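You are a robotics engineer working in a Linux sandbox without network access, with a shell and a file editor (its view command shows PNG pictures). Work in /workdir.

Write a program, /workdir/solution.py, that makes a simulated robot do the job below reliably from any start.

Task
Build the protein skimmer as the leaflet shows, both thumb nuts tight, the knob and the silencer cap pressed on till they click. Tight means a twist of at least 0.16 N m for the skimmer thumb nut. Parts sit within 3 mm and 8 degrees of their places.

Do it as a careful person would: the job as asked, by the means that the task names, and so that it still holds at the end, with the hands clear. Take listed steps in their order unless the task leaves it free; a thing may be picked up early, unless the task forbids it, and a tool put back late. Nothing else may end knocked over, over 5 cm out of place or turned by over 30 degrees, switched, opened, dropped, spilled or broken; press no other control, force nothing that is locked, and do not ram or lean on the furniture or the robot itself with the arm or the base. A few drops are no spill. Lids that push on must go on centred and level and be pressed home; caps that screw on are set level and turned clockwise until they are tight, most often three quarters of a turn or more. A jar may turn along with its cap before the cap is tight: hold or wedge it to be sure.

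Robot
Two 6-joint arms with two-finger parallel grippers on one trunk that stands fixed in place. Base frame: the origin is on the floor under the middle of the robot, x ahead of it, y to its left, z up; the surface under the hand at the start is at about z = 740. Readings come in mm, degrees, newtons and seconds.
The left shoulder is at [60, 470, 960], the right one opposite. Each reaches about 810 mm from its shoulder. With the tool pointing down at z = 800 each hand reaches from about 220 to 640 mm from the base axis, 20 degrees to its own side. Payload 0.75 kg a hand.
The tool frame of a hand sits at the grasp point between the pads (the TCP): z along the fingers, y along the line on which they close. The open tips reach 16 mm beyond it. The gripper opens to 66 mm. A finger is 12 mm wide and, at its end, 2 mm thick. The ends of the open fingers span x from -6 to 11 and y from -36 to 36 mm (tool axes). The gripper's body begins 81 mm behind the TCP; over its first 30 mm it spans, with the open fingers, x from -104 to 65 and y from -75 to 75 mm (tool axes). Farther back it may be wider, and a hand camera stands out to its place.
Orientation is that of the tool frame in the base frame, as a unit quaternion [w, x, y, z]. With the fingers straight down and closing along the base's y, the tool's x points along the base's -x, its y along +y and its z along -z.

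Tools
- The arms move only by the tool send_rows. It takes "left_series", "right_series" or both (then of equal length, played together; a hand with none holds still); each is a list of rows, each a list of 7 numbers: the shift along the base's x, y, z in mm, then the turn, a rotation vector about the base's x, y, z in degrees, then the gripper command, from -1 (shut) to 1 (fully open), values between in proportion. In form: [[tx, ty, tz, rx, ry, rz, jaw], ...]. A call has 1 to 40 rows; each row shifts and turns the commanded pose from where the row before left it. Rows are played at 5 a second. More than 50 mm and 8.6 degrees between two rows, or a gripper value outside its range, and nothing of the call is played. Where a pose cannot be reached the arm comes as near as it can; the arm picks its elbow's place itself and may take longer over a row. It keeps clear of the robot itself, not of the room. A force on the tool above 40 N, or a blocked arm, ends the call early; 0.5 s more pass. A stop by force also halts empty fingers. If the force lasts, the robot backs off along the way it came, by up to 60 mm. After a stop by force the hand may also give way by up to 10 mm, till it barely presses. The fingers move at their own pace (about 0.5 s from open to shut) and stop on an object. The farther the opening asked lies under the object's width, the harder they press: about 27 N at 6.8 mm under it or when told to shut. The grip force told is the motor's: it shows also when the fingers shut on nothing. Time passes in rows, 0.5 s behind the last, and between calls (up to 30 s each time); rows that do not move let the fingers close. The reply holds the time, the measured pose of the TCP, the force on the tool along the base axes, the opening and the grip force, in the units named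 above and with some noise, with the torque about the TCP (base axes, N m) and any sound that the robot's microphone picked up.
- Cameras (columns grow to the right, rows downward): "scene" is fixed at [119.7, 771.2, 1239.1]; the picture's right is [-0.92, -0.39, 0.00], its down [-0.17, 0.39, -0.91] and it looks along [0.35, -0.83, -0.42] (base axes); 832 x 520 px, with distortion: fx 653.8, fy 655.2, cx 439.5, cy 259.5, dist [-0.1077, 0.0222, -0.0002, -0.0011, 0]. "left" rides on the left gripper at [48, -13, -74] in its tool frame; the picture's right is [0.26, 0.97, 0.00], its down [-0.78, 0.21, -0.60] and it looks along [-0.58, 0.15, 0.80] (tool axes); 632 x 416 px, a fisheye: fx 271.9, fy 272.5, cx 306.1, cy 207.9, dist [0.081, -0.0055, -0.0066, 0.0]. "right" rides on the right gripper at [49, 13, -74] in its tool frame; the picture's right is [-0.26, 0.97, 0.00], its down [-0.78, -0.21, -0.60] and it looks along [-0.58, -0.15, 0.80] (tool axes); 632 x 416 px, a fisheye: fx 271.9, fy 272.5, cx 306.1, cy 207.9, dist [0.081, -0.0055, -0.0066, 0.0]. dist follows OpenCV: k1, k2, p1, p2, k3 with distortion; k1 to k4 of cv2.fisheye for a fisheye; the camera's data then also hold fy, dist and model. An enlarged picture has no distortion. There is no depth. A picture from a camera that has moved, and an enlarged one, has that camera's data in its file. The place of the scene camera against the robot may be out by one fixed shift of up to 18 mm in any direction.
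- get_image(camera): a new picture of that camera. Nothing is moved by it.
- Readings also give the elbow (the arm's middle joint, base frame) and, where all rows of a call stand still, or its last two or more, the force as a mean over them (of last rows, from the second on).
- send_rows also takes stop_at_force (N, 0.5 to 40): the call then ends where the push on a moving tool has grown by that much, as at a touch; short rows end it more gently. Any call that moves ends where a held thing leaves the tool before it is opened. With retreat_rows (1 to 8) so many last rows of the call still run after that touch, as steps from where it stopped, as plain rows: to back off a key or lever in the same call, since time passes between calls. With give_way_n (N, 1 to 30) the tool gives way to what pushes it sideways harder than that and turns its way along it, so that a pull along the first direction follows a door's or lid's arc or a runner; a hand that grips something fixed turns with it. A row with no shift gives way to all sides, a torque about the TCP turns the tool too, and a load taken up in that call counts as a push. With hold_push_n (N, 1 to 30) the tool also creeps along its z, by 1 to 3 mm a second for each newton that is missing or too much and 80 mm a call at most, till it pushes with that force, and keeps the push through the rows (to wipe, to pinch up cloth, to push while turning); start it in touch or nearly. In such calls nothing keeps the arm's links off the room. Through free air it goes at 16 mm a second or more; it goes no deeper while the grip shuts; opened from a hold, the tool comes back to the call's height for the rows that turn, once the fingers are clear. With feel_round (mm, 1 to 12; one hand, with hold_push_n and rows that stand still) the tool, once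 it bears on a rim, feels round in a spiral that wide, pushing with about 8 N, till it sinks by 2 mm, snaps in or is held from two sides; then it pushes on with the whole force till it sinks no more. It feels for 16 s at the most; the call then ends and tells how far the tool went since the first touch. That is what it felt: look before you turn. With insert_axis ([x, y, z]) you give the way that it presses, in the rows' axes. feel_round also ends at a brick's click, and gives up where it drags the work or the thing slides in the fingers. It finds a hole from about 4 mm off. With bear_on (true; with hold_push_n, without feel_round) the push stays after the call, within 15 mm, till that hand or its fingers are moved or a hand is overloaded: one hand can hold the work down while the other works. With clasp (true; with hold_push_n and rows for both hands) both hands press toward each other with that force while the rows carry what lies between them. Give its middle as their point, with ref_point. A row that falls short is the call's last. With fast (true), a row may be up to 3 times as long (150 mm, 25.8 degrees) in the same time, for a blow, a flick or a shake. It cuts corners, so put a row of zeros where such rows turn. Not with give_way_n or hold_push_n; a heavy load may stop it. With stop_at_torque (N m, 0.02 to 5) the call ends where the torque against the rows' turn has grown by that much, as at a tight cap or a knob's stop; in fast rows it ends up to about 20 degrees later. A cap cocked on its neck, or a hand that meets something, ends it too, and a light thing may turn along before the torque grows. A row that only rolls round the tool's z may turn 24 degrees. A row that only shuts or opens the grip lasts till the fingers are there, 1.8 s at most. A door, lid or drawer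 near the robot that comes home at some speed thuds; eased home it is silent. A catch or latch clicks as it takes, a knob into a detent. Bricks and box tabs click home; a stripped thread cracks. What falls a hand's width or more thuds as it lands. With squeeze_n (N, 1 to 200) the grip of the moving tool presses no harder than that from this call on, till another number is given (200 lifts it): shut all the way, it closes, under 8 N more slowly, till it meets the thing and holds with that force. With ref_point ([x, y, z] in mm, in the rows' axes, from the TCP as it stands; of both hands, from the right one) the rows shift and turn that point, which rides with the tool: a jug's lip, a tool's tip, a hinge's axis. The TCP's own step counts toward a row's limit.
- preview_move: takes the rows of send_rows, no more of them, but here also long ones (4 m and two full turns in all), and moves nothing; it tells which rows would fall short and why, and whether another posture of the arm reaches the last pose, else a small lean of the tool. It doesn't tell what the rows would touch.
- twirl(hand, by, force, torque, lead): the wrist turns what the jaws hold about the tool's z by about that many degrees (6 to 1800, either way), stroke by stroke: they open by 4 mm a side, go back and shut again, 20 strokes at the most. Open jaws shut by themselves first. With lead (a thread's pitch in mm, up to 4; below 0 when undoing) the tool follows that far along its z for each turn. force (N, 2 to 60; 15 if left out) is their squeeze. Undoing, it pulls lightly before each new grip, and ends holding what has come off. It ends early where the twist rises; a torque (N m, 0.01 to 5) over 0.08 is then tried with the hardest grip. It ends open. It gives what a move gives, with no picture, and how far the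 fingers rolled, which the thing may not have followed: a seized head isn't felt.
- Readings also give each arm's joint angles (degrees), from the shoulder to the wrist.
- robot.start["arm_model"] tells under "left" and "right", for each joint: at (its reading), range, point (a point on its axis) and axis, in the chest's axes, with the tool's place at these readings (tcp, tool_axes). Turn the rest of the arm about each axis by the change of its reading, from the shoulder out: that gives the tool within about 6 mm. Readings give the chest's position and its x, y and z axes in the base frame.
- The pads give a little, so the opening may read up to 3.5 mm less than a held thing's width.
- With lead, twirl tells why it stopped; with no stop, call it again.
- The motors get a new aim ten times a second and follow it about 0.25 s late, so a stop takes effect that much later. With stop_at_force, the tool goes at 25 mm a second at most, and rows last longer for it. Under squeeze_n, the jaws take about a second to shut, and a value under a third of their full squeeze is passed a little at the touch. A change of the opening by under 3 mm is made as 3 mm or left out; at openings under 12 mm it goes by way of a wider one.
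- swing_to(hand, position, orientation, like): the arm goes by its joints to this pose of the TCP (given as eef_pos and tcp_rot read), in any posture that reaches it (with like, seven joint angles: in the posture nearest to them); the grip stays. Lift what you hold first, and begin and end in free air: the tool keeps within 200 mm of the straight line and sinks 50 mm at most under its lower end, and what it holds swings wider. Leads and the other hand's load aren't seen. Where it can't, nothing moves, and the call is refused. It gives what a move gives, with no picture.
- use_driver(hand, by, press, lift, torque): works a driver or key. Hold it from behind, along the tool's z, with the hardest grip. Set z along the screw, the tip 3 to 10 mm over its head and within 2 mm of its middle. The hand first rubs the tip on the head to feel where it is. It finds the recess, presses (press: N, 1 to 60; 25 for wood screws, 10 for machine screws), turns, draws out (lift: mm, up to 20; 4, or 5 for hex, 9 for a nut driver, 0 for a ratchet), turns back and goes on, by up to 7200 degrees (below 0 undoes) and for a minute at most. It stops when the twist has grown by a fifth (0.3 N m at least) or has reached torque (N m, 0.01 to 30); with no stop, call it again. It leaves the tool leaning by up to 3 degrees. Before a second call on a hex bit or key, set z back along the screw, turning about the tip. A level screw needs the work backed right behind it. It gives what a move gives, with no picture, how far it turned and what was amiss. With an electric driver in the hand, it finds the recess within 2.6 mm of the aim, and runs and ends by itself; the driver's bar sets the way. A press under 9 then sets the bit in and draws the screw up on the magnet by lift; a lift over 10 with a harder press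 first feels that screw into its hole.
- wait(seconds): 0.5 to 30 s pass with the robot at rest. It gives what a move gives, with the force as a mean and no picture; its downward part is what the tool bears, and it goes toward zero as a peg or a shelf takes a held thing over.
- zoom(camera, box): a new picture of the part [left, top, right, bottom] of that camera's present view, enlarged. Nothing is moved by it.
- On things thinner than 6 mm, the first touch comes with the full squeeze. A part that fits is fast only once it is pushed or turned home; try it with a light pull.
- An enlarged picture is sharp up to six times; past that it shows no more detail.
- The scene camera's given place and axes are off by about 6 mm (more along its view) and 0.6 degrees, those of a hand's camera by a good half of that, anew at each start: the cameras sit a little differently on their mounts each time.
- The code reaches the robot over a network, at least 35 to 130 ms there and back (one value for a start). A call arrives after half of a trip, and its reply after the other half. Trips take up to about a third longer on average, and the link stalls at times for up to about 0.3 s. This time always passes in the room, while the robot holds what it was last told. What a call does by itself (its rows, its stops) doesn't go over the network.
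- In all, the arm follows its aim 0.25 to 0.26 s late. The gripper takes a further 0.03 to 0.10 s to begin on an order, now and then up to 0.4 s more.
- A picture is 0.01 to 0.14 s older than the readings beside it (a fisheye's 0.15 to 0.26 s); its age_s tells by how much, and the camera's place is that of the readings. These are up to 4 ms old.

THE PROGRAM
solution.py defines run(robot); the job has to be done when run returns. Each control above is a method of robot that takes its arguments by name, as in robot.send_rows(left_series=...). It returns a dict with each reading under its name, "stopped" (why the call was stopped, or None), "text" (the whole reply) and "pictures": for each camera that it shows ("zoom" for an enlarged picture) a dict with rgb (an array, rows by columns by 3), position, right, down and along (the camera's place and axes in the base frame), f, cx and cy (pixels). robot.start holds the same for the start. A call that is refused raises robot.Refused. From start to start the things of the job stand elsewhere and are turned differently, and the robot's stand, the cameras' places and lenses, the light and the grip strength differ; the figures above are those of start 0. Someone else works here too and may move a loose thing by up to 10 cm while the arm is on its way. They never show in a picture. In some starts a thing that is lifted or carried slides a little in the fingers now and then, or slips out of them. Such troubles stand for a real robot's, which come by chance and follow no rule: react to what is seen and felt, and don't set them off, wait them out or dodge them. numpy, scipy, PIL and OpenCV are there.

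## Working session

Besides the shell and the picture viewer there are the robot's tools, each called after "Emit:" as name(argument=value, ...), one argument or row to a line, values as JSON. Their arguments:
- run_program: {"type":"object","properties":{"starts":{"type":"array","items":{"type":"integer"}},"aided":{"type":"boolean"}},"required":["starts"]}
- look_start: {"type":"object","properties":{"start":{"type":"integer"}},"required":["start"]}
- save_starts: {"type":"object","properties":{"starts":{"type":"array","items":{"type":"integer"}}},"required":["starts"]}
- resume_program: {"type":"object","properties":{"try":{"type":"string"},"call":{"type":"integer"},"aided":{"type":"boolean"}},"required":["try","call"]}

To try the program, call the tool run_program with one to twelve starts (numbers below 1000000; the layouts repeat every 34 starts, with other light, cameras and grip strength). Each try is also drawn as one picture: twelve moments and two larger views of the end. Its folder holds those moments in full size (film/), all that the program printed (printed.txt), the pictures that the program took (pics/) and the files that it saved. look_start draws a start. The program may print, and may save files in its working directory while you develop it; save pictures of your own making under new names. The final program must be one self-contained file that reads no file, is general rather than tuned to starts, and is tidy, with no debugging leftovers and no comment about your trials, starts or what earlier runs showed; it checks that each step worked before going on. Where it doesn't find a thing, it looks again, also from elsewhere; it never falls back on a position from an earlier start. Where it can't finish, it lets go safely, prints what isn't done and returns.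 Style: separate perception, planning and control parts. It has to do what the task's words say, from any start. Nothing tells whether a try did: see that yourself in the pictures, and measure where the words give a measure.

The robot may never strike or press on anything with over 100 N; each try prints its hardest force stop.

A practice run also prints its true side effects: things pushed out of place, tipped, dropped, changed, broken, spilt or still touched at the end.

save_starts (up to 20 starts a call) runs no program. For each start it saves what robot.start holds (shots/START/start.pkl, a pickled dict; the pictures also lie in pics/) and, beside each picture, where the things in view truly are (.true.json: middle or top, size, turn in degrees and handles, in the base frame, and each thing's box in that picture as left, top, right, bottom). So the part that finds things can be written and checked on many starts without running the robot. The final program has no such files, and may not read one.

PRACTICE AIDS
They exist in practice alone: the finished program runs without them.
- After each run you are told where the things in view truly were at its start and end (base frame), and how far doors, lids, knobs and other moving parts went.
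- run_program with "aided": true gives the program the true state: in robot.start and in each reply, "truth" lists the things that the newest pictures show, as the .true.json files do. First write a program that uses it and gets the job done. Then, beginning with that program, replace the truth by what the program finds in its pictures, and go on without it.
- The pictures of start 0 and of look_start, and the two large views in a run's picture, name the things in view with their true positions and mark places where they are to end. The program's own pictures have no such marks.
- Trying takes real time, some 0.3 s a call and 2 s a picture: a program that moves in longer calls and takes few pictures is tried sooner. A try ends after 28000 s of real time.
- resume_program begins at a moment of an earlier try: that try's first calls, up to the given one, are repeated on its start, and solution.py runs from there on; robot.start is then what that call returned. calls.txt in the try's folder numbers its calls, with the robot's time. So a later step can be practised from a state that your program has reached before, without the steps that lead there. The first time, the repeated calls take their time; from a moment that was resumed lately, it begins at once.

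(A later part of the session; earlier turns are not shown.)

```bash
cd /workdir; for d in runs/049_*; do echo "=== $d"; grep -E "JOB|LAID|CANNOT LAY|DROPPED|guess|TROUBLE|UP |GAVE" $d/dbg.txt | cut -c1-170 | head -60; done | head -330
```

```text
=== runs/049_start34
85 108|   guess seal board 0.41/0.84 [351.01 157.61 740.  ] 113 tilt 0 to 0
85 108|   guess seal board 0.82/0.83 [360.53 134.6  740.  ] -67 tilt 0 to 0
85 108|   guess seal board 0.29/0.72 [ 647.21 -295.44  740.  ] 87 tilt 0 to 0
85 108|   guess seal board 0.28/0.72 [ 646.03 -320.48  740.  ] -93 tilt 0 to 0
85 108|   guess pipe stand 0.74/0.73 [ 646.79 -274.79  740.  ] -93 tilt 0 to 0
85 108|   guess pipe stand 0.29/0.72 [ 643.58 -341.02  740.  ] 87 tilt 0 to 0
85 108|   guess pipe stand 0.28/0.51 [ 645.37 -311.23  740.  ] -93 tilt 0 to 0
85 108|   guess pipe stand 0.18/0.48 [ 642.68 -366.22  740.  ] 87 tilt 0 to 0
85 108|   guess cone plate 0.54/0.74 [560.06 277.04 740.  ] 154 tilt 0 to 0
85 108|   guess cone plate 0.84/0.74 [547.73 254.05 740.  ] -26 tilt 0 to 0
85 108|   guess cone plate 0.33/0.46 [531.5  262.04 740.  ] -26 tilt 0 to 0
85 108|   guess cone plate 0.30/0.45 [536.81 288.58 740.  ] 154 tilt 0 to 0
85 108|   guess cup lid 0.82/0.86 [ 435.84 -344.33  740.  ] 0 tilt 0 to 0
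85 108|   guess cup lid 0.18/0.68 [ 325.24 -137.76  740.  ] 0 tilt 0 to 0
85 108|   guess cup lid 0.33/0.43 [ 356.5  -441.24  740.  ] 0 tilt 0 to 0
85 108|   guess cup lid 0.13/0.24 [ 548.19 -298.56  740.  ] 0 tilt 0 to 0
85 108|   guess bubble plate 0.75/0.92 [ 331.77 -136.03  740.  ] 0 tilt 0 to 0
85 108|   guess bubble plate 0.22/0.31 [ 543.06 -294.32  740.  ] 0 tilt 0 to 0
85 108|   guess bubble plate 0.21/0.24 [580.24   5.95 740.  ] 0 tilt 0 to 0
85 108|   guess bubble plate 0.15/0.24 [343.32 208.79 740.  ] 0 tilt 0 to 0
85 108|   guess bubble plate 0.14/0.24 [342.75 210.09 745.09] -0 tilt 7 to 87
85 108|   guess bubble plate 0.13/0.24 [341.15 216.53 752.85] 0 tilt 4 to -43
85 108|   guess collection cup 0.63/0.57 [ 357.14 -438.23  740.  ] 0 tilt 0 to 0
85 108|   guess collection cup 0.28/0.18 [868.18 217.59 740.  ] 0 tilt 0 to 0
85 108|   guess pump 0.79/0.70 [518.61  64.16 740.  ] 0 tilt 0 to 0
85 108|   guess pump 0.06/0.46 [ 404.57 -722.75  740.  ] 0 tilt 0 to 0
85 108|   guess pump 0.13/0.37 [599.49 -92.44 740.  ] 0 tilt 0 to 0
85 108|   guess pump 0.19/0.37 [597.26 -84.54 746.61] 0 tilt 0 to 0
85 108|   guess pump 0.20/0.37 [598.09 -82.41 755.08] 0 tilt 0 to 0
85 108|   guess pump 0.29/0.36 [ 535.1  -295.65  740.  ] 0 tilt 0 to 0
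85 108|   guess knob 0.74/0.69 [ 624.07 -121.75  740.  ] 0 tilt 0 to 0
85 108|   guess knob 0.32/0.43 [ 295.48 -251.87  740.  ] 0 tilt 0 to 0
85 108|   guess knob 0.34/0.42 [451.86  12.9  740.  ] 0 tilt 0 to 0
85 108|   guess knob 0.27/0.37 [ 537.47 -372.22  740.  ] 0 tilt 0 to 0
85 108|   guess silencer cap 0.60/0.85 [576.52   6.43 740.  ] 0 tilt 0 to 0
85 108|   guess silencer cap 0.17/0.49 [446.77  16.21 740.  ] 0 tilt 0 to 0
85 108|   guess silencer cap 0.19/0.47 [ 294.66 -254.95  740.  ] 0 tilt 0 to 0
85 108|   guess first nut 0.72/0.96 [ 296.01 -251.63  740.  ] 0 tilt 0 to 0
85 108|   guess first nut 0.61/0.91 [451.92  12.75 740.  ] 0 tilt 0 to 0
85 108|   guess first nut 0.15/0.50 [687.92 579.77 740.  ] 0 tilt 0 to 0
85 108|   guess second nut 0.61/0.91 [451.92  12.75 740.  ] 0 tilt 0 to 0
85 108|   guess second nut 0.15/0.50 [687.92 579.77 740.  ] 0 tilt 0 to 0
85 108|   guess silencer 0.81/0.65 [ 535.47 -296.78  740.  ] 0 tilt 0 to 0
85 108|   guess silencer 0.00/0.18 [ 660.  -277.5  740. ] 0 tilt 0 to 0
85 108|   guess silencer 0.03/0.18 [ 662.2  -281.58  748.56] 0 tilt 1 to -63
85 108|   guess silencer 0.12/0.18 [ 658.36 -277.57  754.25] 0 tilt 1 to -7
85 108|   guess foam 0.83/0.79 [ 534.7 -372.5  740. ] 0 tilt 0 to 0
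85 108|   guess foam 0.07/0.37 [ 654.59 -716.36  740.  ] 0 tilt 0 to 0
85 108|   guess foam 0.10/0.36 [ 423.5  -718.82  740.  ] 0 tilt 0 to 0
85 108|   guess foam 0.04/0.30 [ 340.46 -717.48  740.  ] 0 tilt 0 to 0
85 108|   guess body tube 0.47/0.49 [399.42 339.67 740.  ] 0 tilt 0 to 0
85 108|   guess body tube 0.30/0.17 [ 692.15 -187.54  740.  ] 0 tilt 0 to 0
85 108|   guess body tube 0.27/0.15 [634.75 -96.33 740.  ] 0 tilt 0 to 0
85 108|   guess neck tube 0.54/0.55 [ 428.41 -431.5   740.  ] 0 tilt 0 to 0
85 108|   guess neck tube 0.33/0.41 [ 633.98 -725.51  740.  ] 0 tilt 0 to 0
85 108|   guess neck tube 0.28/0.19 [818.78 183.43 740.  ] 0 tilt 0 to 0
85 108|   guess neck tube 0.32/0.19 [695.85 -89.1  740.  ] 0 tilt 0 to 0
85 108| JOB knob 90
105 154| LAID knob [ 589.65 -459.48  754.24] tilt 90 to -75
105 154| TROUBLE test
=== runs/049_start35
85 110|   guess seal board 0.40/0.82 [346.11 217.61 740.  ] 82 tilt 0 to 0
85 110|   guess seal board 0.83/0.82 [342.75 193.18 740.  ] -98 tilt 0 to 0
85 110|   guess seal board 0.25/0.73 [ 486.61 -176.88  740.  ] 96 tilt 0 to 0
85 110|   guess seal board 0.27/0.73 [ 489.67 -201.9   740.  ] -84 tilt 0 to 0
85 110|   guess pipe stand 0.73/0.73 [ 484.49 -156.53  740.  ] -84 tilt 0 to 0
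85 110|   guess pipe stand 0.30/0.73 [ 489.86 -213.95  740.  ] 96 tilt 0 to 0
85 110|   guess pipe stand 0.19/0.54 [ 487.41 -187.69  740.  ] -84 tilt 0 to 0
85 110|   guess pipe stand 0.18/0.54 [ 494.15 -253.07  740.  ] 96 tilt 0 to 0
85 110|   guess cone plate 0.84/0.70 [652.61 252.2  740.  ] 176 tilt 0 to 0
85 110|   guess cone plate 0.55/0.70 [651.45 225.86 740.  ] -4 tilt 0 to 0
85 110|   guess cone plate 0.29/0.46 [624.3  227.62 740.  ] -4 tilt 0 to 0
85 110|   guess cone plate 0.31/0.46 [624.82 253.65 740.  ] 176 tilt 0 to 0
85 110|   guess cup lid 0.87/0.88 [ 378.65 -236.01  740.  ] 0 tilt 0 to 0
85 110|   guess cup lid 0.15/0.69 [465.01 223.43 740.  ] 0 tilt 0 to 0
85 110|   guess cup lid 0.31/0.45 [ 375.99 -360.93  740.  ] 0 tilt 0 to 0
85 110|   guess bubble plate 0.68/0.88 [471.56 223.46 740.  ] 0 tilt 0 to 0
85 110|   guess bubble plate 0.31/0.32 [ 640.94 -239.9   740.  ] 0 tilt 0 to 0
85 110|   guess bubble plate 0.17/0.26 [ 512.69 -343.45  740.  ] 0 tilt 0 to 0
85 110|   guess collection cup 0.64/0.59 [ 373.94 -364.17  740.  ] 0 tilt 0 to 0
85 110|   guess collection cup 0.27/0.15 [ 488.55 -135.03  740.  ] 0 tilt 0 to 0
85 110|   guess pump 0.77/0.71 [431.56  18.28 740.  ] 0 tilt 0 to 0
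85 110|   guess pump 0.18/0.47 [ 610.46 -167.29  740.  ] 0 tilt 0 to 0
85 110|   guess pump 0.24/0.37 [ 622.23 -245.2   740.  ] 0 tilt 0 to 0
85 110|   guess pump 0.07/0.35 [ 557.4  -680.58  740.  ] 0 tilt 0 to 0
85 110|   guess knob 0.75/0.72 [ 628.86 -160.64  740.  ] 0 tilt 0 to 0
85 110|   guess knob 0.35/0.40 [324.47 -40.96 740.  ] 0 tilt 0 to 0
85 110|   guess knob 0.35/0.40 [431.49 104.29 740.  ] 0 tilt 0 to 0
85 110|   guess silencer cap 0.67/0.90 [ 508.15 -345.98  740.  ] 0 tilt 0 to 0
85 110|   guess silencer cap 0.20/0.61 [789.28 633.93 740.  ] 0 tilt 0 to 0
85 110|   guess silencer cap 0.29/0.53 [618.2 629.1 740. ] 0 tilt 0 to 0
85 110|   guess silencer cap 0.05/0.50 [ 536.48 -683.68  740.  ] 0 tilt 0 to 0
85 110|   guess first nut 0.66/0.92 [324.63 -40.6  740.  ] 0 tilt 0 to 0
85 110|   guess first nut 0.66/0.91 [431.81 103.63 740.  ] 0 tilt 0 to 0
85 110|   guess first nut 0.11/0.51 [440.58 623.46 740.  ] 0 tilt 0 to 0
85 110|   guess first nut 0.20/0.51 [756.3  621.48 740.  ] 0 tilt 0 to 0
85 110|   guess second nut 0.66/0.91 [431.81 103.63 740.  ] 0 tilt 0 to 0
85 110|   guess second nut 0.11/0.51 [440.58 623.46 740.  ] 0 tilt 0 to 0
85 110|   guess second nut 0.20/0.51 [756.3  621.48 740.  ] 0 tilt 0 to 0
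85 110|   guess silencer 0.83/0.59 [ 629.54 -243.96  740.  ] 0 tilt 0 to 0
85 110|   guess silencer 0.05/0.24 [772.56 624.05 740.  ] 0 tilt 0 to 0
85 110|   guess silencer 0.16/0.17 [353.05 189.48 740.  ] 0 tilt 0 to 0
85 110|   guess silencer 0.17/0.17 [351.22 190.66 744.35] 0 tilt 1 to 107
85 110|   guess silencer 0.17/0.17 [351.14 191.47 752.46] 0 tilt 1 to 137
85 110|   guess silencer 0.04/0.17 [465.92 624.65 740.  ] 0 tilt 0 to 0
85 110|   guess foam 0.87/0.69 [368.77 -65.35 740.  ] 0 tilt 0 to 0
85 110|   guess foam 0.05/0.27 [ 289.14 -672.24  740.  ] 0 tilt 0 to 0
85 110|   guess foam 0.03/0.27 [443.25 614.5  740.  ] 0 tilt 0 to 0
85 110|   guess foam 0.15/0.26 [739.63 613.3  740.  ] 0 tilt 0 to 0
85 110|   guess body tube 0.57/0.57 [498.87 354.13 740.  ] 0 tilt 0 to 0
85 110|   guess neck tube 0.49/0.65 [ 315.82 -150.03  740.  ] 0 tilt 0 to 0
85 110|   guess neck tube 0.30/0.26 [ 621.25 -689.41  740.  ] 0 tilt 0 to 0
85 110|   guess neck tube 0.40/0.22 [806.07 179.52 740.  ] 0 tilt 0 to 0
85 110|   guess neck tube 0.30/0.21 [ 798.11 -282.65  740.  ] 0 tilt 0 to 0
85 110| JOB collection cup 0
95 139| DROPPED collection cup [ 526.21 -440.5   807.64]
96 142| TROUBLE test
106 153|   guess collection cup 0.17/0.19 [ 438.35 -480.16  740.  ] 0 tilt 0 to 0
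106 153|   guess collection cup 0.13/0.15 [ 824.38 -248.95  740.  ] 0 tilt 0 to 0
106 153|   guess collection cup 0.32/0.26 [ 396.75 -499.75  769.05] 25 tilt 90 to 25
106 153|   guess collection cup 0.40/0.26 [ 454.12 -474.74  769.05] -154 tilt 90 to -154
=== runs/049_start36
85 109|   guess seal board 0.79/0.85 [321.64 272.66 740.  ] -77 tilt 0 to 0
85 109|   guess seal board 0.37/0.85 [316.12 296.67 740.  ] 103 tilt 0 to 0
85 109|   guess seal board 0.27/0.72 [ 577.64 -147.29  740.  ] 90 tilt 0 to 0
85 109|   guess seal board 0.27/0.71 [ 577.55 -172.37  740.  ] -90 tilt 0 to 0
85 109|   guess pipe stand 0.75/0.71 [ 576.27 -127.02  740.  ] -90 tilt 0 to 0
85 109|   guess pipe stand 0.26/0.70 [ 576.55 -193.21  740.  ] 90 tilt 0 to 0
85 109|   guess pipe stand 0.27/0.50 [ 576.19 -153.23  740.  ] -90 tilt 0 to 0
85 109|   guess pipe stand 0.22/0.49 [ 576.27 -157.13  740.  ] 90 tilt 0 to 0
85 109|   guess cone plate 0.49/0.75 [595.05 178.04 740.  ] 94 tilt 0 to 0
85 109|   guess cone plate 0.77/0.74 [568.25 176.26 740.  ] -86 tilt 0 to 0
85 109|   guess cone plate 0.30/0.47 [592.49 198.83 740.  ] 94 tilt 0 to 0
85 109|   guess cone plate 0.32/0.46 [566.7 195.8 740. ] -86 tilt 0 to 0
85 109|   guess cup lid 0.83/0.91 [ 303.29 -132.2   740.  ] 0 tilt 0 to 0
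85 109|   guess cup lid 0.15/0.68 [458.64 323.88 740.  ] 0 tilt 0 to 0
85 109|   guess cup lid 0.34/0.40 [ 492.26 -328.73  740.  ] 0 tilt 0 to 0
85 109|   guess cup lid 0.20/0.27 [ 633.91 -303.01  740.  ] 0 tilt 0 to 0
85 109|   guess bubble plate 0.74/0.87 [457.77 326.52 740.  ] 0 tilt 0 to 0
85 109|   guess bubble plate 0.29/0.31 [ 624.06 -294.12  740.  ] 0 tilt 0 to 0
85 109|   guess bubble plate 0.19/0.25 [382.26 -97.86 740.  ] 0 tilt 0 to 0
85 109|   guess bubble plate 0.11/0.24 [ 792.7  -641.27  740.  ] 0 tilt 0 to 0
85 109|   guess collection cup 0.63/0.59 [ 491.72 -327.18  740.  ] 0 tilt 0 to 0
85 109|   guess pump 0.80/0.69 [617.26  32.45 740.  ] 0 tilt 0 to 0
85 109|   guess pump 0.23/0.36 [ 608.96 -303.89  740.  ] 0 tilt 0 to 0
85 109|   guess pump 0.20/0.32 [375.76 -95.35 740.  ] 0 tilt 0 to 0
85 109|   guess pump 0.07/0.32 [390.18 669.88 740.  ] 0 tilt 0 to 0
85 109|   guess knob 0.77/0.81 [ 504.5  -217.82  740.  ] 0 tilt 0 to 0
85 109|   guess knob 0.31/0.42 [ 424.38 -210.51  740.  ] 0 tilt 0 to 0
85 109|   guess knob 0.35/0.40 [536.65 -31.73 740.  ] 0 tilt 0 to 0
85 109|   guess knob 0.13/0.33 [ 629.71 -632.33  740.  ] 0 tilt 0 to 0
85 109|   guess silencer cap 0.56/0.94 [380.27 -96.1  740.  ] 0 tilt 0 to 0
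85 109|   guess silencer cap 0.15/0.62 [ 772.97 -629.39  740.  ] 0 tilt 0 to 0
85 109|   guess silencer cap 0.05/0.46 [297.07 672.69 740.  ] 0 tilt 0 to 0
85 109|   guess first nut 0.65/0.96 [ 424.65 -209.6   740.  ] 0 tilt 0 to 0
85 109|   guess first nut 0.62/0.87 [537.51 -30.66 740.  ] 0 tilt 0 to 0
85 109|   guess first nut 0.23/0.52 [514.62 682.36 740.  ] 0 tilt 0 to 0
85 109|   guess first nut 0.09/0.51 [284.81 680.19 740.  ] 0 tilt 0 to 0
85 109|   guess second nut 0.62/0.87 [537.51 -30.66 740.  ] 0 tilt 0 to 0
85 109|   guess second nut 0.23/0.52 [514.62 682.36 740.  ] 0 tilt 0 to 0
85 109|   guess second nut 0.09/0.51 [284.81 680.19 740.  ] 0 tilt 0 to 0
85 109|   guess silencer 0.81/0.60 [ 614.29 -300.68  740.  ] 0 tilt 0 to 0
85 109|   guess silencer 0.09/0.20 [ 763.5  -633.56  740.  ] 0 tilt 0 to 0
85 109|   guess silencer 0.14/0.19 [281.95 349.82 740.  ] 0 tilt 0 to 0
85 109|   guess silencer 0.13/0.19 [279.29 348.3  747.94] 0 tilt 1 to -43
85 109|   guess silencer 0.13/0.19 [282.04 342.04 754.75] -0 tilt 1 to -170
85 109|   guess silencer 0.15/0.17 [318.8  354.43 740.  ] 0 tilt 0 to 0
85 109|   guess silencer 0.15/0.17 [317.35 354.68 746.77] 0 tilt 1 to -26
85 109|   guess silencer 0.17/0.17 [315.21 357.23 754.51] 0 tilt 1 to -20
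85 109|   guess foam 0.85/0.73 [435.34 -74.12 740.  ] 0 tilt 0 to 0
85 109|   guess foam 0.03/0.27 [286.41 662.67 740.  ] 0 tilt 0 to 0
85 109|   guess foam 0.05/0.27 [512.84 665.49 740.  ] 0 tilt 0 to 0
85 109|   guess body tube 0.49/0.40 [616.96 330.57 740.  ] 0 tilt 0 to 0
85 109|   guess neck tube 0.47/0.47 [484.36 -92.98 740.  ] 0 tilt 0 to 0
85 109|   guess neck tube 0.25/0.31 [ 797.49 -247.97  740.  ] 0 tilt 0 to 0
85 109|   guess neck tube 0.39/0.23 [805.46 195.74 740.  ] 0 tilt 0 to 0
85 109|   guess neck tube 0.26/0.19 [ 305.76 -620.33  740.  ] 0 tilt 0 to 0
85 109| JOB pump 0
102 147| DROPPED pump [288.17 -18.71 807.15]
103 149| TROUBLE test
113 164|   guess pump 0.76/0.86 [290.04 -34.43 740.  ] 0 tilt 0 to 0
113 164|   guess pump 0.17/0.28 [ 577.74 -131.25  740.  ] 0 tilt 0 to 0
=== runs/049_start37
100 129|   guess seal board 0.40/0.91 [276.47 268.19 740.  ] 100 tilt 0 to 0
100 129|   guess seal board 0.82/0.90 [280.91 243.8  740.  ] -80 tilt 0 to 0
100 129|   guess seal board 0.29/0.74 [ 545.82 -246.29  740.  ] -96 tilt 0 to 0
100 129|   guess seal board 0.28/0.73 [ 548.48 -221.42  740.  ] 84 tilt 0 to 0
100 129|   guess pipe stand 0.69/0.71 [ 549.13 -200.76  740.  ] -96 tilt 0 to 0
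100 129|   guess pipe stand 0.28/0.71 [ 542.17 -266.84  740.  ] 84 tilt 0 to 0
100 129|   guess pipe stand 0.24/0.51 [ 545.92 -228.1   740.  ] -96 tilt 0 to 0
100 129|   guess pipe stand 0.22/0.51 [ 539.65 -297.43  740.  ] 84 tilt 0 to 0
100 129|   guess cone plate 0.89/0.76 [582.68 320.86 740.  ] 169 tilt 0 to 0
100 129|   guess cone plate 0.55/0.76 [577.67 295.24 740.  ] -11 tilt 0 to 0
100 129|   guess cone plate 0.29/0.49 [561.47 324.61 740.  ] 169 tilt 0 to 0
100 129|   guess cone plate 0.30/0.49 [556.11 299.51 740.  ] -11 tilt 0 to 0
100 129|   guess cup lid 0.83/0.92 [ 297.97 -294.79  740.  ] 0 tilt 0 to 0
100 129|   guess cup lid 0.19/0.70 [406.86 174.1  740.  ] 0 tilt 0 to 0
100 129|   guess cup lid 0.33/0.43 [ 389.59 -289.12  740.  ] 0 tilt 0 to 0
100 129|   guess bubble plate 0.75/0.88 [411.64 175.29 740.  ] 0 tilt 0 to 0
100 129|   guess bubble plate 0.25/0.34 [ 325.53 -121.02  740.  ] 0 tilt 0 to 0
100 129|   guess bubble plate 0.24/0.32 [ 386.92 -468.36  740.  ] 0 tilt 0 to 0
100 129|   guess bubble plate 0.17/0.30 [ 457.1  -199.52  740.  ] 0 tilt 0 to 0
100 129|   guess collection cup 0.61/0.52 [ 389.   -285.55  740.  ] 0 tilt 0 to 0
100 129|   guess pump 0.66/0.86 [ 325.84 -126.43  740.  ] 0 tilt 0 to 0
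100 129|   guess pump 0.17/0.40 [ 508.77 -361.86  740.  ] 0 tilt 0 to 0
100 129|   guess pump 0.28/0.39 [ 459.66 -204.6   740.  ] 0 tilt 0 to 0
100 129|   guess pump 0.07/0.37 [ 545.15 -673.73  740.  ] 0 tilt 0 to 0
100 129|   guess knob 0.73/0.84 [ 518.76 -356.62  740.  ] 0 tilt 0 to 0
100 129|   guess knob 0.35/0.44 [468.21 116.66 740.  ] 0 tilt 0 to 0
100 129|   guess knob 0.32/0.43 [ 403.34 -135.01  740.  ] 0 tilt 0 to 0
100 129|   guess silencer cap 0.71/0.87 [ 386.13 -463.35  740.  ] 0 tilt 0 to 0
100 129|   guess silencer cap 0.13/0.53 [ 179.32 -607.26  740.  ] 0 tilt 0 to 0
100 129|   guess silencer cap 0.16/0.50 [ 180.9  -397.24  740.  ] 0 tilt 0 to 0
100 129|   guess first nut 0.67/0.91 [ 403.83 -134.04  740.  ] 0 tilt 0 to 0
100 129|   guess first nut 0.76/0.88 [468.71 115.85 740.  ] 0 tilt 0 to 0
100 129|   guess first nut 0.17/0.57 [ 185.66 -619.14  740.  ] 0 tilt 0 to 0
100 129|   guess first nut 0.21/0.55 [ 295.94 -685.74  740.  ] 0 tilt 0 to 0
100 129|   guess second nut 0.67/0.91 [ 403.83 -134.04  740.  ] 0 tilt 0 to 0
100 129|   guess second nut 0.17/0.57 [ 185.66 -619.14  740.  ] 0 tilt 0 to 0
100 129|   guess second nut 0.21/0.55 [ 295.94 -685.74  740.  ] 0 tilt 0 to 0
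100 129|   guess second nut 0.13/0.51 [ 518.33 -677.84  740.  ] 0 tilt 0 to 0
100 129|   guess silencer 0.78/0.67 [ 457.07 -205.66  740.  ] 0 tilt 0 to 0
100 129|   guess silencer 0.16/0.19 [273.42 238.42 740.  ] 0 tilt 0 to 0
100 129|   guess silencer 0.16/0.19 [267.69 237.54 746.45] -0 tilt 2 to 51
100 129|   guess silencer 0.14/0.19 [266.4  241.22 754.22] -0 tilt 2 to 9
100 129|   guess silencer 0.14/0.19 [284.64 328.75 740.  ] 0 tilt 0 to 0
100 129|   guess silencer 0.16/0.19 [281.28 329.56 746.14] -0 tilt 3 to 28
100 129|   guess silencer 0.17/0.19 [277.97 331.84 753.13] -0 tilt 3 to 18
100 129|   guess silencer 0.16/0.18 [248.8  325.88 740.  ] 0 tilt 0 to 0
100 129|   guess silencer 0.15/0.18 [248.8  327.2  747.33] 0 tilt 2 to 102
100 129|   guess silencer 0.16/0.18 [248.2  327.01 753.7 ] -0 tilt 1 to 12
100 129|   guess foam 0.85/0.74 [ 482.83 -102.    740.  ] 0 tilt 0 to 0
100 129|   guess foam 0.25/0.29 [266.58 187.71 740.  ] 0 tilt 0 to 0
100 129|   guess foam 0.24/0.29 [265.68 189.97 744.79] -0 tilt 2 to 8
100 129|   guess foam 0.33/0.29 [265.31 192.06 752.09] -0 tilt 4 to 55
100 129|   guess foam 0.05/0.28 [ 190.76 -609.66  740.  ] 0 tilt 0 to 0
100 129|   guess foam 0.06/0.27 [867.61 367.7  740.  ] 0 tilt 0 to 0
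100 129|   guess body tube 0.48/0.40 [553.91  73.83 740.  ] 0 tilt 0 to 0
100 129|   guess body tube 0.18/0.16 [535.9  614.65 740.  ] 0 tilt 0 to 0
100 129|   guess neck tube 0.55/0.58 [ 629.71 -293.84  740.  ] 0 tilt 0 to 0
100 129|   guess neck tube 0.38/0.22 [819.78 223.18 740.  ] 0 tilt 0 to 0
100 129|   guess neck tube 0.32/0.22 [ 621.15 -667.68  740.  ] 0 tilt 0 to 0
100 129|   guess neck tube 0.29/0.22 [595.72 123.79 740.  ] 0 tilt 0 to 0
=== runs/049_start38
85 113|   guess seal board 0.37/0.87 [324.93 326.37 740.  ] 83 tilt 0 to 0
85 113|   guess seal board 0.79/0.87 [321.94 301.7  740.  ] -97 tilt 0 to 0
85 113|   guess seal board 0.25/0.66 [ 558.92 -149.2   740.  ] 63 tilt 0 to 0
85 113|   guess seal board 0.24/0.66 [ 547.32 -171.37  740.  ] -117 tilt 0 to 0
85 113|   guess pipe stand 0.72/0.65 [ 567.31 -129.85  740.  ] -116 tilt 0 to 0
85 113|   guess pipe stand 0.40/0.65 [ 542.06 -180.04  740.  ] 63 tilt 0 to 0
85 113|   guess pipe stand 0.27/0.51 [ 576.8  -112.04  740.  ] -116 tilt 0 to 0
85 113|   guess pipe stand 0.32/0.50 [ 550.42 -165.77  740.  ] 64 tilt 0 to 0
85 113|   guess cone plate 0.78/0.70 [562.86 257.18 740.  ] 15 tilt 0 to 0
85 113|   guess cone plate 0.48/0.69 [556.22 282.04 740.  ] -165 tilt 0 to 0
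85 113|   guess cone plate 0.28/0.45 [581.74 288.93 740.  ] -165 tilt 0 to 0
85 113|   guess cone plate 0.29/0.45 [528.52 275.74 740.  ] -165 tilt 0 to 0
85 113|   guess cup lid 0.84/0.85 [ 317.76 -239.07  740.  ] 0 tilt 0 to 0
85 113|   guess cup lid 0.18/0.61 [420.16 472.43 740.  ] 0 tilt 0 to 0
85 113|   guess cup lid 0.23/0.37 [ 433.5 -245.9  740. ] 0 tilt 0 to 0
85 113|   guess cup lid 0.13/0.24 [516.94 398.81 740.  ] 0 tilt 0 to 0
85 113|   guess bubble plate 0.72/0.79 [420.67 468.46 740.  ] 0 tilt 0 to 0
85 113|   guess bubble plate 0.18/0.31 [ 335.9  -311.15  740.  ] 0 tilt 0 to 0
85 113|   guess bubble plate 0.17/0.29 [ 563.88 -329.17  740.  ] 0 tilt 0 to 0
85 113|   guess bubble plate 0.24/0.25 [514.19 399.57 740.  ] 0 tilt 0 to 0
85 113|   guess collection cup 0.60/0.51 [ 435.08 -244.7   740.  ] 0 tilt 0 to 0
85 113|   guess collection cup 0.27/0.26 [ 867.53 -169.25  740.  ] 0 tilt 0 to 0
85 113|   guess collection cup 0.22/0.16 [ 869.34 -239.1   740.  ] 0 tilt 0 to 0
85 113|   guess pump 0.63/0.81 [508.79 399.16 740.  ] 0 tilt 0 to 0
85 113|   guess pump 0.15/0.48 [400.97 468.23 740.  ] 0 tilt 0 to 0
85 113|   guess pump 0.22/0.48 [401.34 469.33 751.25] 0 tilt 0 to 0
85 113|   guess pump 0.26/0.48 [396.98 466.95 760.52] 0 tilt 0 to 0
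85 113|   guess pump 0.32/0.40 [ 336.93 -314.35  740.  ] 0 tilt 0 to 0
85 113|   guess pump 0.20/0.33 [ 554.99 -334.51  740.  ] 0 tilt 0 to 0
85 113|   guess knob 0.74/0.72 [430.24 -58.55 740.  ] 0 tilt 0 to 0
85 113|   guess knob 0.32/0.43 [402.11 361.23 740.  ] 0 tilt 0 to 0
85 113|   guess knob 0.35/0.41 [308.3  187.35 740.  ] 0 tilt 0 to 0
85 113|   guess knob 0.19/0.36 [ 617.72 -596.35  740.  ] 0 tilt 0 to 0
85 113|   guess silencer cap 0.70/0.85 [ 561.   -330.17  740.  ] 0 tilt 0 to 0
85 113|   guess silencer cap 0.24/0.74 [631.83 717.58 740.  ] 0 tilt 0 to 0
85 113|   guess silencer cap 0.06/0.67 [398.01 717.87 740.  ] 0 tilt 0 to 0
85 113|   guess silencer cap 0.05/0.53 [355.6  717.98 740.  ] 0 tilt 0 to 0
85 113|   guess first nut 0.68/0.95 [402.43 360.6  740.  ] 0 tilt 0 to 0
85 113|   guess first nut 0.73/0.95 [308.68 186.09 740.  ] 0 tilt 0 to 0
85 113|   guess first nut 0.20/0.68 [626.81 720.5  740.  ] 0 tilt 0 to 0
85 113|   guess first nut 0.10/0.66 [407.81 720.95 740.  ] 0 tilt 0 to 0
85 113|   guess second nut 0.68/0.95 [402.43 360.6  740.  ] 0 tilt 0 to 0
85 113|   guess second nut 0.20/0.68 [626.81 720.5  740.  ] 0 tilt 0 to 0
85 113|   guess second nut 0.10/0.66 [407.81 720.95 740.  ] 0 tilt 0 to 0
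85 113|   guess second nut 0.00/0.55 [337.35 728.03 740.  ] 0 tilt 0 to 0
85 113|   guess silencer 0.77/0.78 [ 335.95 -316.16  740.  ] 0 tilt 0 to 0
85 113|   guess silencer 0.07/0.26 [623.15 724.04 740.  ] 0 tilt 0 to 0
85 113|   guess silencer 0.06/0.26 [398.75 716.   740.  ] 0 tilt 0 to 0
85 113|   guess silencer 0.12/0.19 [583.29 723.98 740.  ] 0 tilt 0 to 0
85 113|   guess foam 0.89/0.71 [405.94  47.55 740.  ] 0 tilt 0 to 0
85 113|   guess foam 0.22/0.29 [409.38 471.94 740.  ] 0 tilt 0 to 0
85 113|   guess foam 0.27/0.29 [408.59 470.13 748.02] 0 tilt 1 to -70
85 113|   guess foam 0.24/0.29 [408.73 471.57 755.36] 0 tilt 2 to -81
85 113|   guess foam 0.15/0.26 [ 679.64 -582.43  740.  ] 0 tilt 0 to 0
85 113|   guess body tube 0.45/0.57 [423.22 141.06 740.  ] 0 tilt 0 to 0
85 113|   guess body tube 0.20/0.18 [687.11 266.25 740.  ] 0 tilt 0 to 0
85 113|   guess neck tube 0.45/0.58 [341.42 -46.18 740.  ] 0 tilt 0 to 0
85 113|   guess neck tube 0.31/0.23 [639.67 -65.36 740.  ] 0 tilt 0 to 0
85 113|   guess neck tube 0.23/0.20 [ 362.46 -586.71  740.  ] 0 tilt 0 to 0
85 113|   guess neck tube 0.19/0.20 [604.73 682.39 740.  ] 0 tilt 0 to 0
=== runs/049_start39
85 106|   guess seal board 0.42/0.86 [417.72 263.91 740.  ] 91 tilt 0 to 0
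85 106|   guess seal board 0.83/0.86 [418.2  239.25 740.  ] -89 tilt 0 to 0
85 106|   guess seal board 0.28/0.70 [ 582.75 -202.81  740.  ] -100 tilt 0 to 0
85 106|   guess seal board 0.29/0.70 [ 587.02 -178.33  740.  ] 80 tilt 0 to 0
85 106|   guess pipe stand 0.76/0.66 [ 589.2  -157.62  740.  ] -100 tilt 0 to 0
85 106|   guess pipe stand 0.26/0.66 [ 578.33 -222.51  740.  ] 80 tilt 0 to 0
85 106|   guess pipe stand 0.25/0.51 [ 585.96 -180.99  740.  ] -100 tilt 0 to 0
85 106|   guess pipe stand 0.17/0.50 [ 574.34 -247.59  740.  ] 80 tilt 0 to 0
85 106|   guess cone plate 0.54/0.77 [638.97 360.34 740.  ] 170 tilt 0 to 0
85 106|   guess cone plate 0.85/0.77 [634.26 334.72 740.  ] -10 tilt 0 to 0
85 106|   guess cone plate 0.33/0.51 [610.23 338.99 740.  ] -10 tilt 0 to 0
85 106|   guess cone plate 0.30/0.51 [614.31 364.82 740.  ] 170 tilt 0 to 0
85 106|   guess cup lid 0.86/0.89 [ 351.03 -134.03  740.  ] 0 tilt 0 to 0
85 106|   guess cup lid 0.17/0.70 [483.36 427.8  740.  ] 0 tilt 0 to 0
85 106|   guess cup lid 0.19/0.36 [ 439.42 -380.21  740.  ] 0 tilt 0 to 0
85 106|   guess cup lid 0.18/0.28 [ 667.62 -327.23  740.  ] 0 tilt 0 to 0
85 106|   guess bubble plate 0.79/0.86 [486.96 431.77 740.  ] 0 tilt 0 to 0
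85 106|   guess bubble plate 0.31/0.33 [ 667.51 -325.76  740.  ] 0 tilt 0 to 0
85 106|   guess bubble plate 0.17/0.30 [ 316.26 -242.68  740.  ] 0 tilt 0 to 0
85 106|   guess bubble plate 0.28/0.25 [545.44 172.85 740.  ] 0 tilt 0 to 0
85 106|   guess collection cup 0.64/0.48 [ 440.8  -379.43  740.  ] 0 tilt 0 to 0
85 106|   guess collection cup 0.21/0.16 [408.36 234.71 740.  ] 0 tilt 0 to 0
85 106|   guess collection cup 0.26/0.16 [ 744.67 -149.93  740.  ] 0 tilt 0 to 0
85 106|   guess pump 0.71/0.76 [538.22 179.21 740.  ] 0 tilt 0 to 0
```

```bash
cd /workdir; for d in runs/049_*; do echo "=== $d"; grep -E "JOB|LAID|CANNOT LAY|DROPPED|TROUBLE|UP |GAVE" $d/dbg.txt | grep -v "TROUBLE test" | cut -c1-130 ; done
```

```text
=== runs/049_start34
85 108| JOB knob 90
105 154| LAID knob [ 589.65 -459.48  754.24] tilt 90 to -75
133 194| UP knob [ 591.47 -459.43  740.02] tilt 0
133 194| JOB collection cup 90
151 223| LAID collection cup [ 391.89 -243.72  769.02] tilt 90 to -36
179 266| UP collection cup [ 389.82 -240.07  739.99] tilt 0
179 266| JOB foam 90
198 295| LAID foam [ 532.26 -392.61  751.21] tilt 90 to -169
227 344| UP foam [ 466.63 -400.76  740.03] tilt 0
227 344| JOB body tube 0
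236 354| LAY TROUBLE the left arm cannot reach there
247 368| UP body tube [401.15 336.47 740.  ] tilt 0
247 368| JOB body tube 90
268 396| LAID body tube [388.28 420.36 769.  ] tilt 90 to -116
301 444| UP body tube [468.52 419.99 740.  ] tilt 0
=== runs/049_start35
85 110| JOB collection cup 0
95 139| DROPPED collection cup [ 526.21 -440.5   807.64]
124 185| UP collection cup [ 488.18 -440.07  740.  ] tilt 0
124 185| JOB pump 90
149 230| LAID pump [369.25  41.87 760.  ] tilt 90 to -19
181 274| UP pump [ 410.04 -340.71  740.  ] tilt 0
181 274| JOB silencer cap 90
200 307| LAID silencer cap [ 590.08 -484.16  758.51] tilt 90 to 163
234 364| UP silencer cap [ 570.69 -378.85  740.  ] tilt 0
234 364| JOB neck tube 0
244 381| DROPPED neck tube [ 370.24 -140.23  809.64]
267 410| TROUBLE the neck tube is not between the fingers
283 430| TROUBLE no hand could get at the neck tube
299 460| TROUBLE no hand could get at the neck tube
312 486| TROUBLE no hand could get at the neck tube
325 512| TROUBLE no hand could get at the neck tube
325 512| GAVE UP the neck tube could not be put in its place
331 531| JOB knob 180
355 566| LAID knob [ 368.29 -140.23  754.23] tilt 90 to -63
374 593| LAID knob [ 373.01 -139.2   757.7 ] tilt 180 to -34
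384 608| UP knob [ 374.49 -137.79  740.  ] tilt 0
=== runs/049_start36
85 109| JOB pump 0
102 147| DROPPED pump [288.17 -18.71 807.15]
113 164| UP pump [290.04 -34.43 740.  ] tilt 0
113 164| JOB first nut 180
131 189| LAID first nut [ 432.07 -179.55  752.54] tilt 90 to -36
149 214| LAID first nut [ 429.66 -178.97  757.  ] tilt 180 to 129
159 226| UP first nut [ 428.81 -181.35  740.  ] tilt 0
159 226| JOB second nut 90
182 263| LAID second nut [ 527.32 -419.5   752.55] tilt 90 to -175
215 315| UP second nut [ 529.94 -419.71  740.01] tilt 0
215 315| JOB first nut 0
231 336| DROPPED first nut [ 428.61 -180.17  810.99]
242 349| UP first nut [ 467.87 -119.82  740.  ] tilt 0
242 349| JOB neck tube 90
262 378| LAID neck tube [529.83 461.13 754.01] tilt 90 to 88
294 426| UP neck tube [469.52 422.14 740.  ] tilt 0
=== runs/049_start37
100 129| JOB body tube 0
103 147| LAY TROUBLE the body tube is not where it was
113 158| UP body tube [570.97 141.56 740.  ] tilt 0
113 158| JOB body tube 90
140 193| LAID body tube [383.2  481.65 769.  ] tilt 90 to -107
169 238| UP body tube [448.23 420.03 740.  ] tilt 0
169 238| JOB silencer 180
189 266| LAID silencer [ 533.2  -451.14  758.5 ] tilt 90 to -121
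208 295| LAY TROUBLE the silencer does not stand where it was set down
236 345| TROUBLE the silencer does not stand where it was set down
272 398| UP silencer [ 530.73 -441.53  740.  ] tilt 0
272 398| JOB silencer 0
282 413| DROPPED silencer [ 530.05 -439.45  809.78]
311 465| TROUBLE the silencer does not stand where it was set down
344 513| TROUBLE the silencer does not stand where it was set down
378 560| UP silencer [ 530.39 -439.83  740.  ] tilt 0
378 560| JOB silencer 90
397 588| LAID silencer [ 543.03 -465.09  758.51] tilt 90 to 160
426 629| UP silencer [ 469.82 -439.31  740.  ] tilt 0
=== runs/049_start38
85 113| JOB neck tube 0
96 142| DROPPED neck tube [328.81 -80.   809.95]
107 156| TROUBLE no hand could get at the neck tube
120 182| TROUBLE no hand could get at the neck tube
133 209| TROUBLE no hand could get at the neck tube
146 234| TROUBLE no hand could get at the neck tube
156 252| TROUBLE no hand could get at the neck tube
156 252| GAVE UP the neck tube could not be put in its place
162 272| JOB knob 180
180 298| LAID knob [349.6  -99.47 754.23] tilt 90 to -25
201 330| LAID knob [349.15 -99.67 757.69] tilt 180 to -40
211 342| UP knob [349.59 -98.57 740.  ] tilt 0
211 342| JOB silencer cap 180
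232 374| LAID silencer cap [ 513.28 -338.77  758.51] tilt 90 to -60
232 374| CANNOT LAY silencer cap 180
262 417| UP silencer cap [ 468.   -381.33  740.  ] tilt 0
262 417| JOB foam 0
271 431| DROPPED foam [329.66  81.96 810.6 ]
286 465| TROUBLE the foam is not where it was
322 521| UP foam [ 410.1  -140.52  740.01] tilt 0
322 521| JOB collection cup 180
343 554| LAID collection cup [ 570.7  -480.06  769.04] tilt 90 to -60
363 589| LAID collection cup [ 529.84 -480.47  799.7 ] tilt 180 to -140
410 671| UP collection cup [ 468.04 -480.32  740.  ] tilt 0
=== runs/049_start39
85 106| JOB first nut 0
94 136| DROPPED first nut [329.95  80.99 809.01]
105 150| UP first nut [345.96  27.38 740.  ] tilt 0
105 150| JOB neck tube 90
121 176| LAY TROUBLE the right arm fell short
129 183| TROUBLE the right arm cannot reach there
146 199| TROUBLE still toppled
174 236| UP neck tube [ 410.41 -479.31  740.  ] tilt 0
174 236| JOB knob 90
193 261| LAID knob [ 429.08 -261.34  754.2 ] tilt 90 to 111
221 299| UP knob [ 410.59 -279.33  740.  ] tilt 0
221 299| JOB collection cup 90
241 332| LAY TROUBLE the collection cup does not stand where it was set down
271 383| UP collection cup [ 491.14 -279.63  740.  ] tilt 0
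271 383| JOB foam 90
292 419| LAID foam [ 527.03 -397.52  751.2 ] tilt 90 to 54
320 457| UP foam [ 469.68 -381.32  740.  ] tilt 0
=== runs/049_start40
85 109| JOB silencer 0
96 137| DROPPED silencer [ 528.74 -399.61  808.22]
126 178| UP silencer [ 489.75 -479.75  740.  ] tilt 0
126 178| JOB silencer 90
146 208| LAY TROUBLE the silencer does not stand where it was set down
176 248| UP silencer [ 550.41 -360.35  740.  ] tilt 0
176 248| JOB collection cup 0
187 266| DROPPED collection cup [ 528.89 -460.97  809.6 ]
236 348| UP collection cup [ 448.58 -478.47  740.  ] tilt 0
236 348| JOB pump 90
257 378| LAID pump [350.08 483.26 760.  ] tilt 90 to -28
287 422| UP pump [410.72 120.07 740.  ] tilt 0
287 422| JOB silencer cap 90
300 443| LAY TROUBLE the silencer cap is not seen in the fingers
317 469| TROUBLE still toppled
339 499| TROUBLE the silencer cap is not seen in the fingers
356 522| UP silencer cap [ 409.09 -340.4   740.  ] tilt 0
=== runs/049_start41
88 110| JOB foam 0
103 142| DROPPED foam [ 330.25 -120.3   809.75]
136 190| UP foam [ 350.72 -260.84  740.  ] tilt 0
136 190| JOB collection cup 180
154 219| LAID collection cup [ 532.35 -441.57  769.05] tilt 90 to 45
173 253| LAID collection cup [ 530.82 -440.61  799.69] tilt 180 to 95
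201 301| TROUBLE the collection cup does not stand where it was set down
227 335| TROUBLE the collection cup is not seen in the fingers
244 350| UP collection cup [ 469.79 -419.7   740.  ] tilt 0
244 350| JOB pump 0
254 363| DROPPED pump [428.7  179.77 809.12]
265 376| UP pump [421.81 173.15 740.  ] tilt 0
265 376| JOB first nut 180
287 410| LAID first nut [308.39  -2.33 752.55] tilt 90 to 122
306 445| LAID first nut [290.85 -56.1  757.  ] tilt 180 to 48
316 461| UP first nut [290.11 -57.01 740.  ] tilt 0
316 461| JOB second nut 90
337 492| LAID second nut [ 548.11 -481.1   752.56] tilt 90 to -50
366 534| UP second nut [ 328.94 -120.1   740.  ] tilt 0
```

```bash
cd /workdir; cat src/f_find.py | grep -v '#D$'; cat exp/fall.py
```

```text
# ======================================================================
# Perception: finding things anywhere on the table
# ======================================================================

YAWS = np.radians(np.arange(0, 360, 6))


class View:
    """A picture that is kept, with its camera's pose and the part of it that the fingers leave free."""

    def __init__(self, camera, picture):
        self.picture, self.back = picture, inv(camera.frame.T)
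        self.fingers = (fingers(camera.arm.width), self.back @ camera.arm.T, True)
        self.free = np.pad(np.ones(picture.size[::-1] - 6, np.uint8), 3)
        self.free = self.without(apply(camera.arm.T, blade.corners) for blade in self.fingers[0][::3])

    def without(self, bodies):
        """The free pixels that none of some bodies covers; each is given by points of the room."""
        free = self.free.copy()
        for points in bodies:
            seen = apply(self.back, points)
            if seen[:, 2].min() > 5:
                hull = cv2.convexHull(self.picture.project(seen).astype(np.int32))
                cv2.polylines(cv2.fillConvexPoly(free, hull, 0), [hull], True, 0, 7)
        return free

    def evidence(self):
        """For each material, how much each pixel looks like a thing made of it; glass shows as thin bluish lines."""
        image = self.picture.level(1.0)
        like = likeness(image)
        evidence = (like + 1 - like[..., TABLE, None]) / 2
        blueness = np.log(image + 0.03) @ np.array([-0.5, -0.5, 1], np.float32)
        lines = cv2.morphologyEx(blueness, cv2.MORPH_TOPHAT, np.ones((21, 21)))
        evidence[..., GLASS] = ramp(lines, 0.015, 0.07) * ramp(image.min(-1), 0.25, 0.4)
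        evidence[..., TABLE], evidence[..., ANY] = like[..., TABLE], 1 - like[..., TABLE]
        return (255 * evidence).astype(np.uint8)


class Chart:
    """Views laid over one another as a map from above."""

    CELL = 1.5
    CORNER, CELLS = np.array([150.0, -720.0]), (480, 960)

    def __init__(self, world, views):
        self.world, self.views = world, views

    def layer(self, material, height, known=()):
        """The mean evidence for a material at a height over the table, leaving out what known things cover."""
        plane = np.array([[self.CELL, 0, self.CORNER[0]], [0, self.CELL, self.CORNER[1]], [0, 0, TABLE_Z + height], [0, 0, 1]])
        total, count = np.zeros((2, *self.CELLS[::-1]), np.float32)
        bodies = [apply(thing.T, solid.surface(10.0)) for thing in known for solid in thing.solids]
        for view in self.views:
            f, (cx, cy) = view.picture.f, view.picture.centre
            onto = np.array([[f, 0, cx], [0, f, cy], [0, 0, 1]]) @ view.back[:3] @ plane
            free = view.without(bodies).astype(np.float32)
            for sums, image in ((total, view.evidence[..., material] * free / 255), (count, free)):
                sums += cv2.warpPerspective(image, onto, self.CELLS, flags=cv2.INTER_LINEAR | cv2.WARP_INVERSE_MAP)
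        return total / np.maximum(count, 1)

    def table(self):
        """As much of the table top as has been seen."""
        green = cv2.erode((self.layer(TABLE, 0) > 0.7).astype(np.uint8), np.ones((5, 5)))
        largest = max(cv2.findContours(green, cv2.RETR_EXTERNAL, cv2.CHAIN_APPROX_SIMPLE)[0], key=cv2.contourArea)
        return table_top(cv2.approxPolyDP(cv2.convexHull(largest), 3, True)[:, 0] * self.CELL + self.CORNER)

    def guesses(self, thing, most=4):
        """Poses, clear of all that is located, at which the chart looks most like a standing thing seen from above."""
        body = thing.solids[0]
        height = body.a[body.a[:, 0] > 0.9 * body.radius, 1].max() if thing.round else body.high[2]
        known = [other for other in self.world.located() if other.kind not in RIDERS or body.material in (WOOD, GLASS)]
        on_table = ramp(cv2.blur(self.layer(TABLE, 0), (31, 31)), 0.2, 0.6) if body.material == GLASS else 1
        cells = self.cells(np.linalg.norm(thing.corners[:, :2], axis=1).max()) + (height - 1) * EZ
        footprints = ((resting(thing.kind, 0, yaw=yaw), body.distance(cells @ rot_z(yaw)))
                      for yaw in ([0] if thing.round else YAWS))
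        return self.matches(self.layer(body.material, height, known), footprints, on_table, 60)[:most]

    def fallen_guesses(self, thing, tilt):
        """Poses at which a fallen part would best account for a patch that is neither table nor a known thing."""
        rest = resting(thing.kind, tilt)
        points = apply(rest, cloud(thing.kind))
        shadow = Block(ANY, [(x, y, z) for x, y in cv2.approxPolyDP(cv2.convexHull(np.float32(points[:, :2])), 0.5, True)[:, 0]
                             for z in (-50, 50)])
        cells, yaws = self.cells(np.linalg.norm(points[:, :2], axis=1).max()), YAWS if tilt < 180 else [0]
        footprints = ((resting(thing.kind, tilt, yaw=yaw), shadow.distance(cells @ rot_z(yaw))) for yaw in yaws)
        layer = self.layer(ANY, points[:, 2].mean() - TABLE_Z, self.world.located())
        guesses = self.matches(layer, footprints, 1, 27)[:12]
        return [(match, T) for match, T in guesses if match > 0.75 * guesses[0][0]]

    def cells(self, radius):
        """The middles of the cells of a square that reaches well round a circle."""
        half = int(radius / self.CELL) + 8
        return lattice([0], *[np.arange(-half, half + 1) * self.CELL] * 2)[:, ::-1]

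    def matches(self, layer, footprints, weight, least_turn):
        """Distinct poses at which footprints stand out in a layer, the best first.

        A footprint is a pose over the chart's origin, and each cell's distance from the outline."""
        peaks, distinct = [], []
        for T, gap in footprints:
            gap = gap.reshape(math.isqrt(len(gap)), -1)
            inside, around = gap < 0, (gap > 1.5) & (gap < 9)
            match = cv2.filter2D(layer, -1, inside / inside.sum() - around / around.sum()) * weight
            for _ in range(4):
                _, value, _, cell = cv2.minMaxLoc(match)
                peaks.append((value, shifted(T, [*np.multiply(cell, self.CELL) + self.CORNER, 0])))
                cv2.circle(match, cell, 20, -1, -1)
        apart = spreads(30, 30, least_turn, least_turn)
        for value, T in sorted(peaks, key=lambda peak: -peak[0]):
            if value > 0.15 and all(norm(twist_between(T, other) / apart) > 1 for _, other in distinct):
                distinct.append((value, T))
        return distinct

    def test(self, solids, T, spread):
        """Fits a shape in the views that show it best; gives how well it suits them, and its mean pose."""
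        shown = []
        for view in self.views:
            pixels = view.picture.project(apply(view.back @ T, surface(solids, 12.0)))
            free = view.free[tuple(pixels[view.picture.contains(pixels)].astype(int).T[::-1])]
            shown.append(free.sum() / len(pixels) + 0.01 * view.picture.f / norm((view.back @ T)[:3, 3]))
        qualities, twists = [], []
        for k in np.argsort(shown)[::-1][:3]:
            if shown[k] > max(0.5, max(shown) - 0.25):
                view = self.views[k]
                axes = both_parts(view.back[:3, :3])
                others = [(thing.solids, view.back @ thing.T, True) for thing in self.world.located()
                          if norm((thing.T - T)[:2, 3]) < 200]
                fit = Fit(view.picture, solids, view.back @ T, axes * spread ** 2 @ axes.T,
                          [(self.world.table, view.back, True), view.fingers, *others]).run()
                qualities.append(fit.quality * (fit.count > 20) + 1e-6)
                twists.append(twist_between(T, inv(view.back) @ fit.T))
        if not qualities:
            return 0.0, T
        return np.mean(qualities), nudged(T, np.average(twists, 0, np.square(qualities)) * (spread > spreads(0, 1, 1, 0)))

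    def rests(self, thing):
        """Poses in which a thing may rest, on the table or on what stands there, each with its spread and its credit."""
        for tilt in thing.tilts:
            for match, T in self.fallen_guesses(thing, tilt) if tilt else self.guesses(thing):
                if self.world.inland(T[None, :3, 3])[0] > -15:
                    yield T, thing.standing_spread(3, T) * ([1.3, 1.3, 1, 1, 1, 3.5] if tilt else 1), 0.3 * match - 0.1 * (tilt > 0)
                if thing.round and not (tilt or thing.glassy) and self.world.thing_under(T[:3, 3], thing.radius - 3):
                    for height in (8, 16):
                        yield raised(T, height), spreads(3, 2.5, 50 / thing.height, 0), 0.3 * match

    def find(self, thing):
        """Locates a thing that rests on the table or on another thing, if the views show it."""
        riders = {self.world.things[name]: at for name, at in RIDERS.get(thing.kind, {}).items()}
        solids = thing.solids + [Lathe(solid.material, solid.a + [0, at[2]], at) for rider, at in riders.items()
                                 for solid in rider.solids]
        best, estimate = 0.47 if thing.glassy else 0.62, self.world.estimate
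        found = None
        for T, spread, credit in self.rests(thing):
            quality, T = self.test(solids, T, np.maximum(spread, spreads(2.5, 1, 0.2, 0)))
            if quality + credit > best:
                best, found = quality + credit, (T, spread)
        if found:
            estimate.put(thing.frame, None, *found)
            thing.located = True
            for rider, at in riders.items():
                estimate.put(rider.frame, thing.frame, pose(at), spreads(1.5, 0.2, 0.5, 0))
                rider.located = True
def lay(J,t,tilt,rng):
    P=J.planner; best=Carry()
    for place in itertools.islice(P.free_places(t,tilt),0,40,4):
        yaw=rng.uniform(0,6.28); goal=resting(t.kind,tilt,place[:2,3],yaw)
        c=P.carry(t,t.T,goal,leans=np.outer((tilt_of(t.T)+tilt_of(goal))/2+TURNING_LEANS,(1,-1)).ravel())
        if c.arm: best=c; break
    if best.arm is None: log('CANNOT LAY',t.name,tilt); return
    J.hands.pick(t,best); J.hands.set_down(t); log('LAID',t.name,t.T[:3,3],'tilt %.0f to %.0f'%(tilt_of(t.T)/DEG,math.atan2(t.T[1,2],t.T[0,2])/DEG))
def drop(J,t,rng):
    c=J.planner.aside(t); J.hands.pick(t,c); a=c.arm
    v=rng.normal(size=2); G=nudged(raised(c.goal,70),np.array([0,0,0,*unit(v)*35*DEG,0]))
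    J.hands.travel(a,tool_for(t,G)); a.grip(66); log('DROPPED',t.name,t.T[:3,3]); a.robot.wait(seconds=2)
def main(r):
    k=int(os.getcwd().split('start')[-1]); rng=np.random.default_rng(k)
    w=World(r); J=Job(w)
    J.scout.calibrate(); J.scout.survey(); checkpoint(w,'surveyed')
    jobs=[('collection cup',90),('pump',90),('first nut',180),('body tube',90),('knob',180),('neck tube',90),('silencer',90),('collection cup',180),('foam',90),('silencer cap',90),('second nut',90),('silencer',180),('silencer cap',180),('knob',90),
          ('collection cup',0),('pump',0),('body tube',0),('neck tube',0),('first nut',0),('silencer',0),('foam',0)]
    for i in range(5):
        name,tilt=jobs[(k+i*8)%len(jobs)]; t=w.things[name]; log('JOB',name,tilt)
        try:
            if tilt==0: drop(J,t,rng)
            else:
                lay(J,t,90,rng)
                if tilt==180 and toppled(t.T): lay(J,t,180,rng)
        except Trouble as e: log('LAY TROUBLE',e)
        if not w.holder(t) or tilt==0: w.lose(t)
        checkpoint(w,'lost '+name); first=[1]
        def adv():
            if first: first.pop(); raise Trouble('test')
            if w.holder(t): J.hands.set_down(t)
            if toppled(t.T): raise Trouble('still toppled')
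            return True
        J.ATTEMPTS=6
        try: J.insist(t,adv); log('UP',name,t.T[:3,3],'tilt %.0f'%(tilt_of(t.T)/DEG))
        except Trouble as e:
            log('GAVE UP',e); J.park(); t.located=True
            if w.holder(t) is None and not toppled(t.T): w.estimate.put(t.frame,None,pose([900,0,0]),spreads())
    J.park()
```

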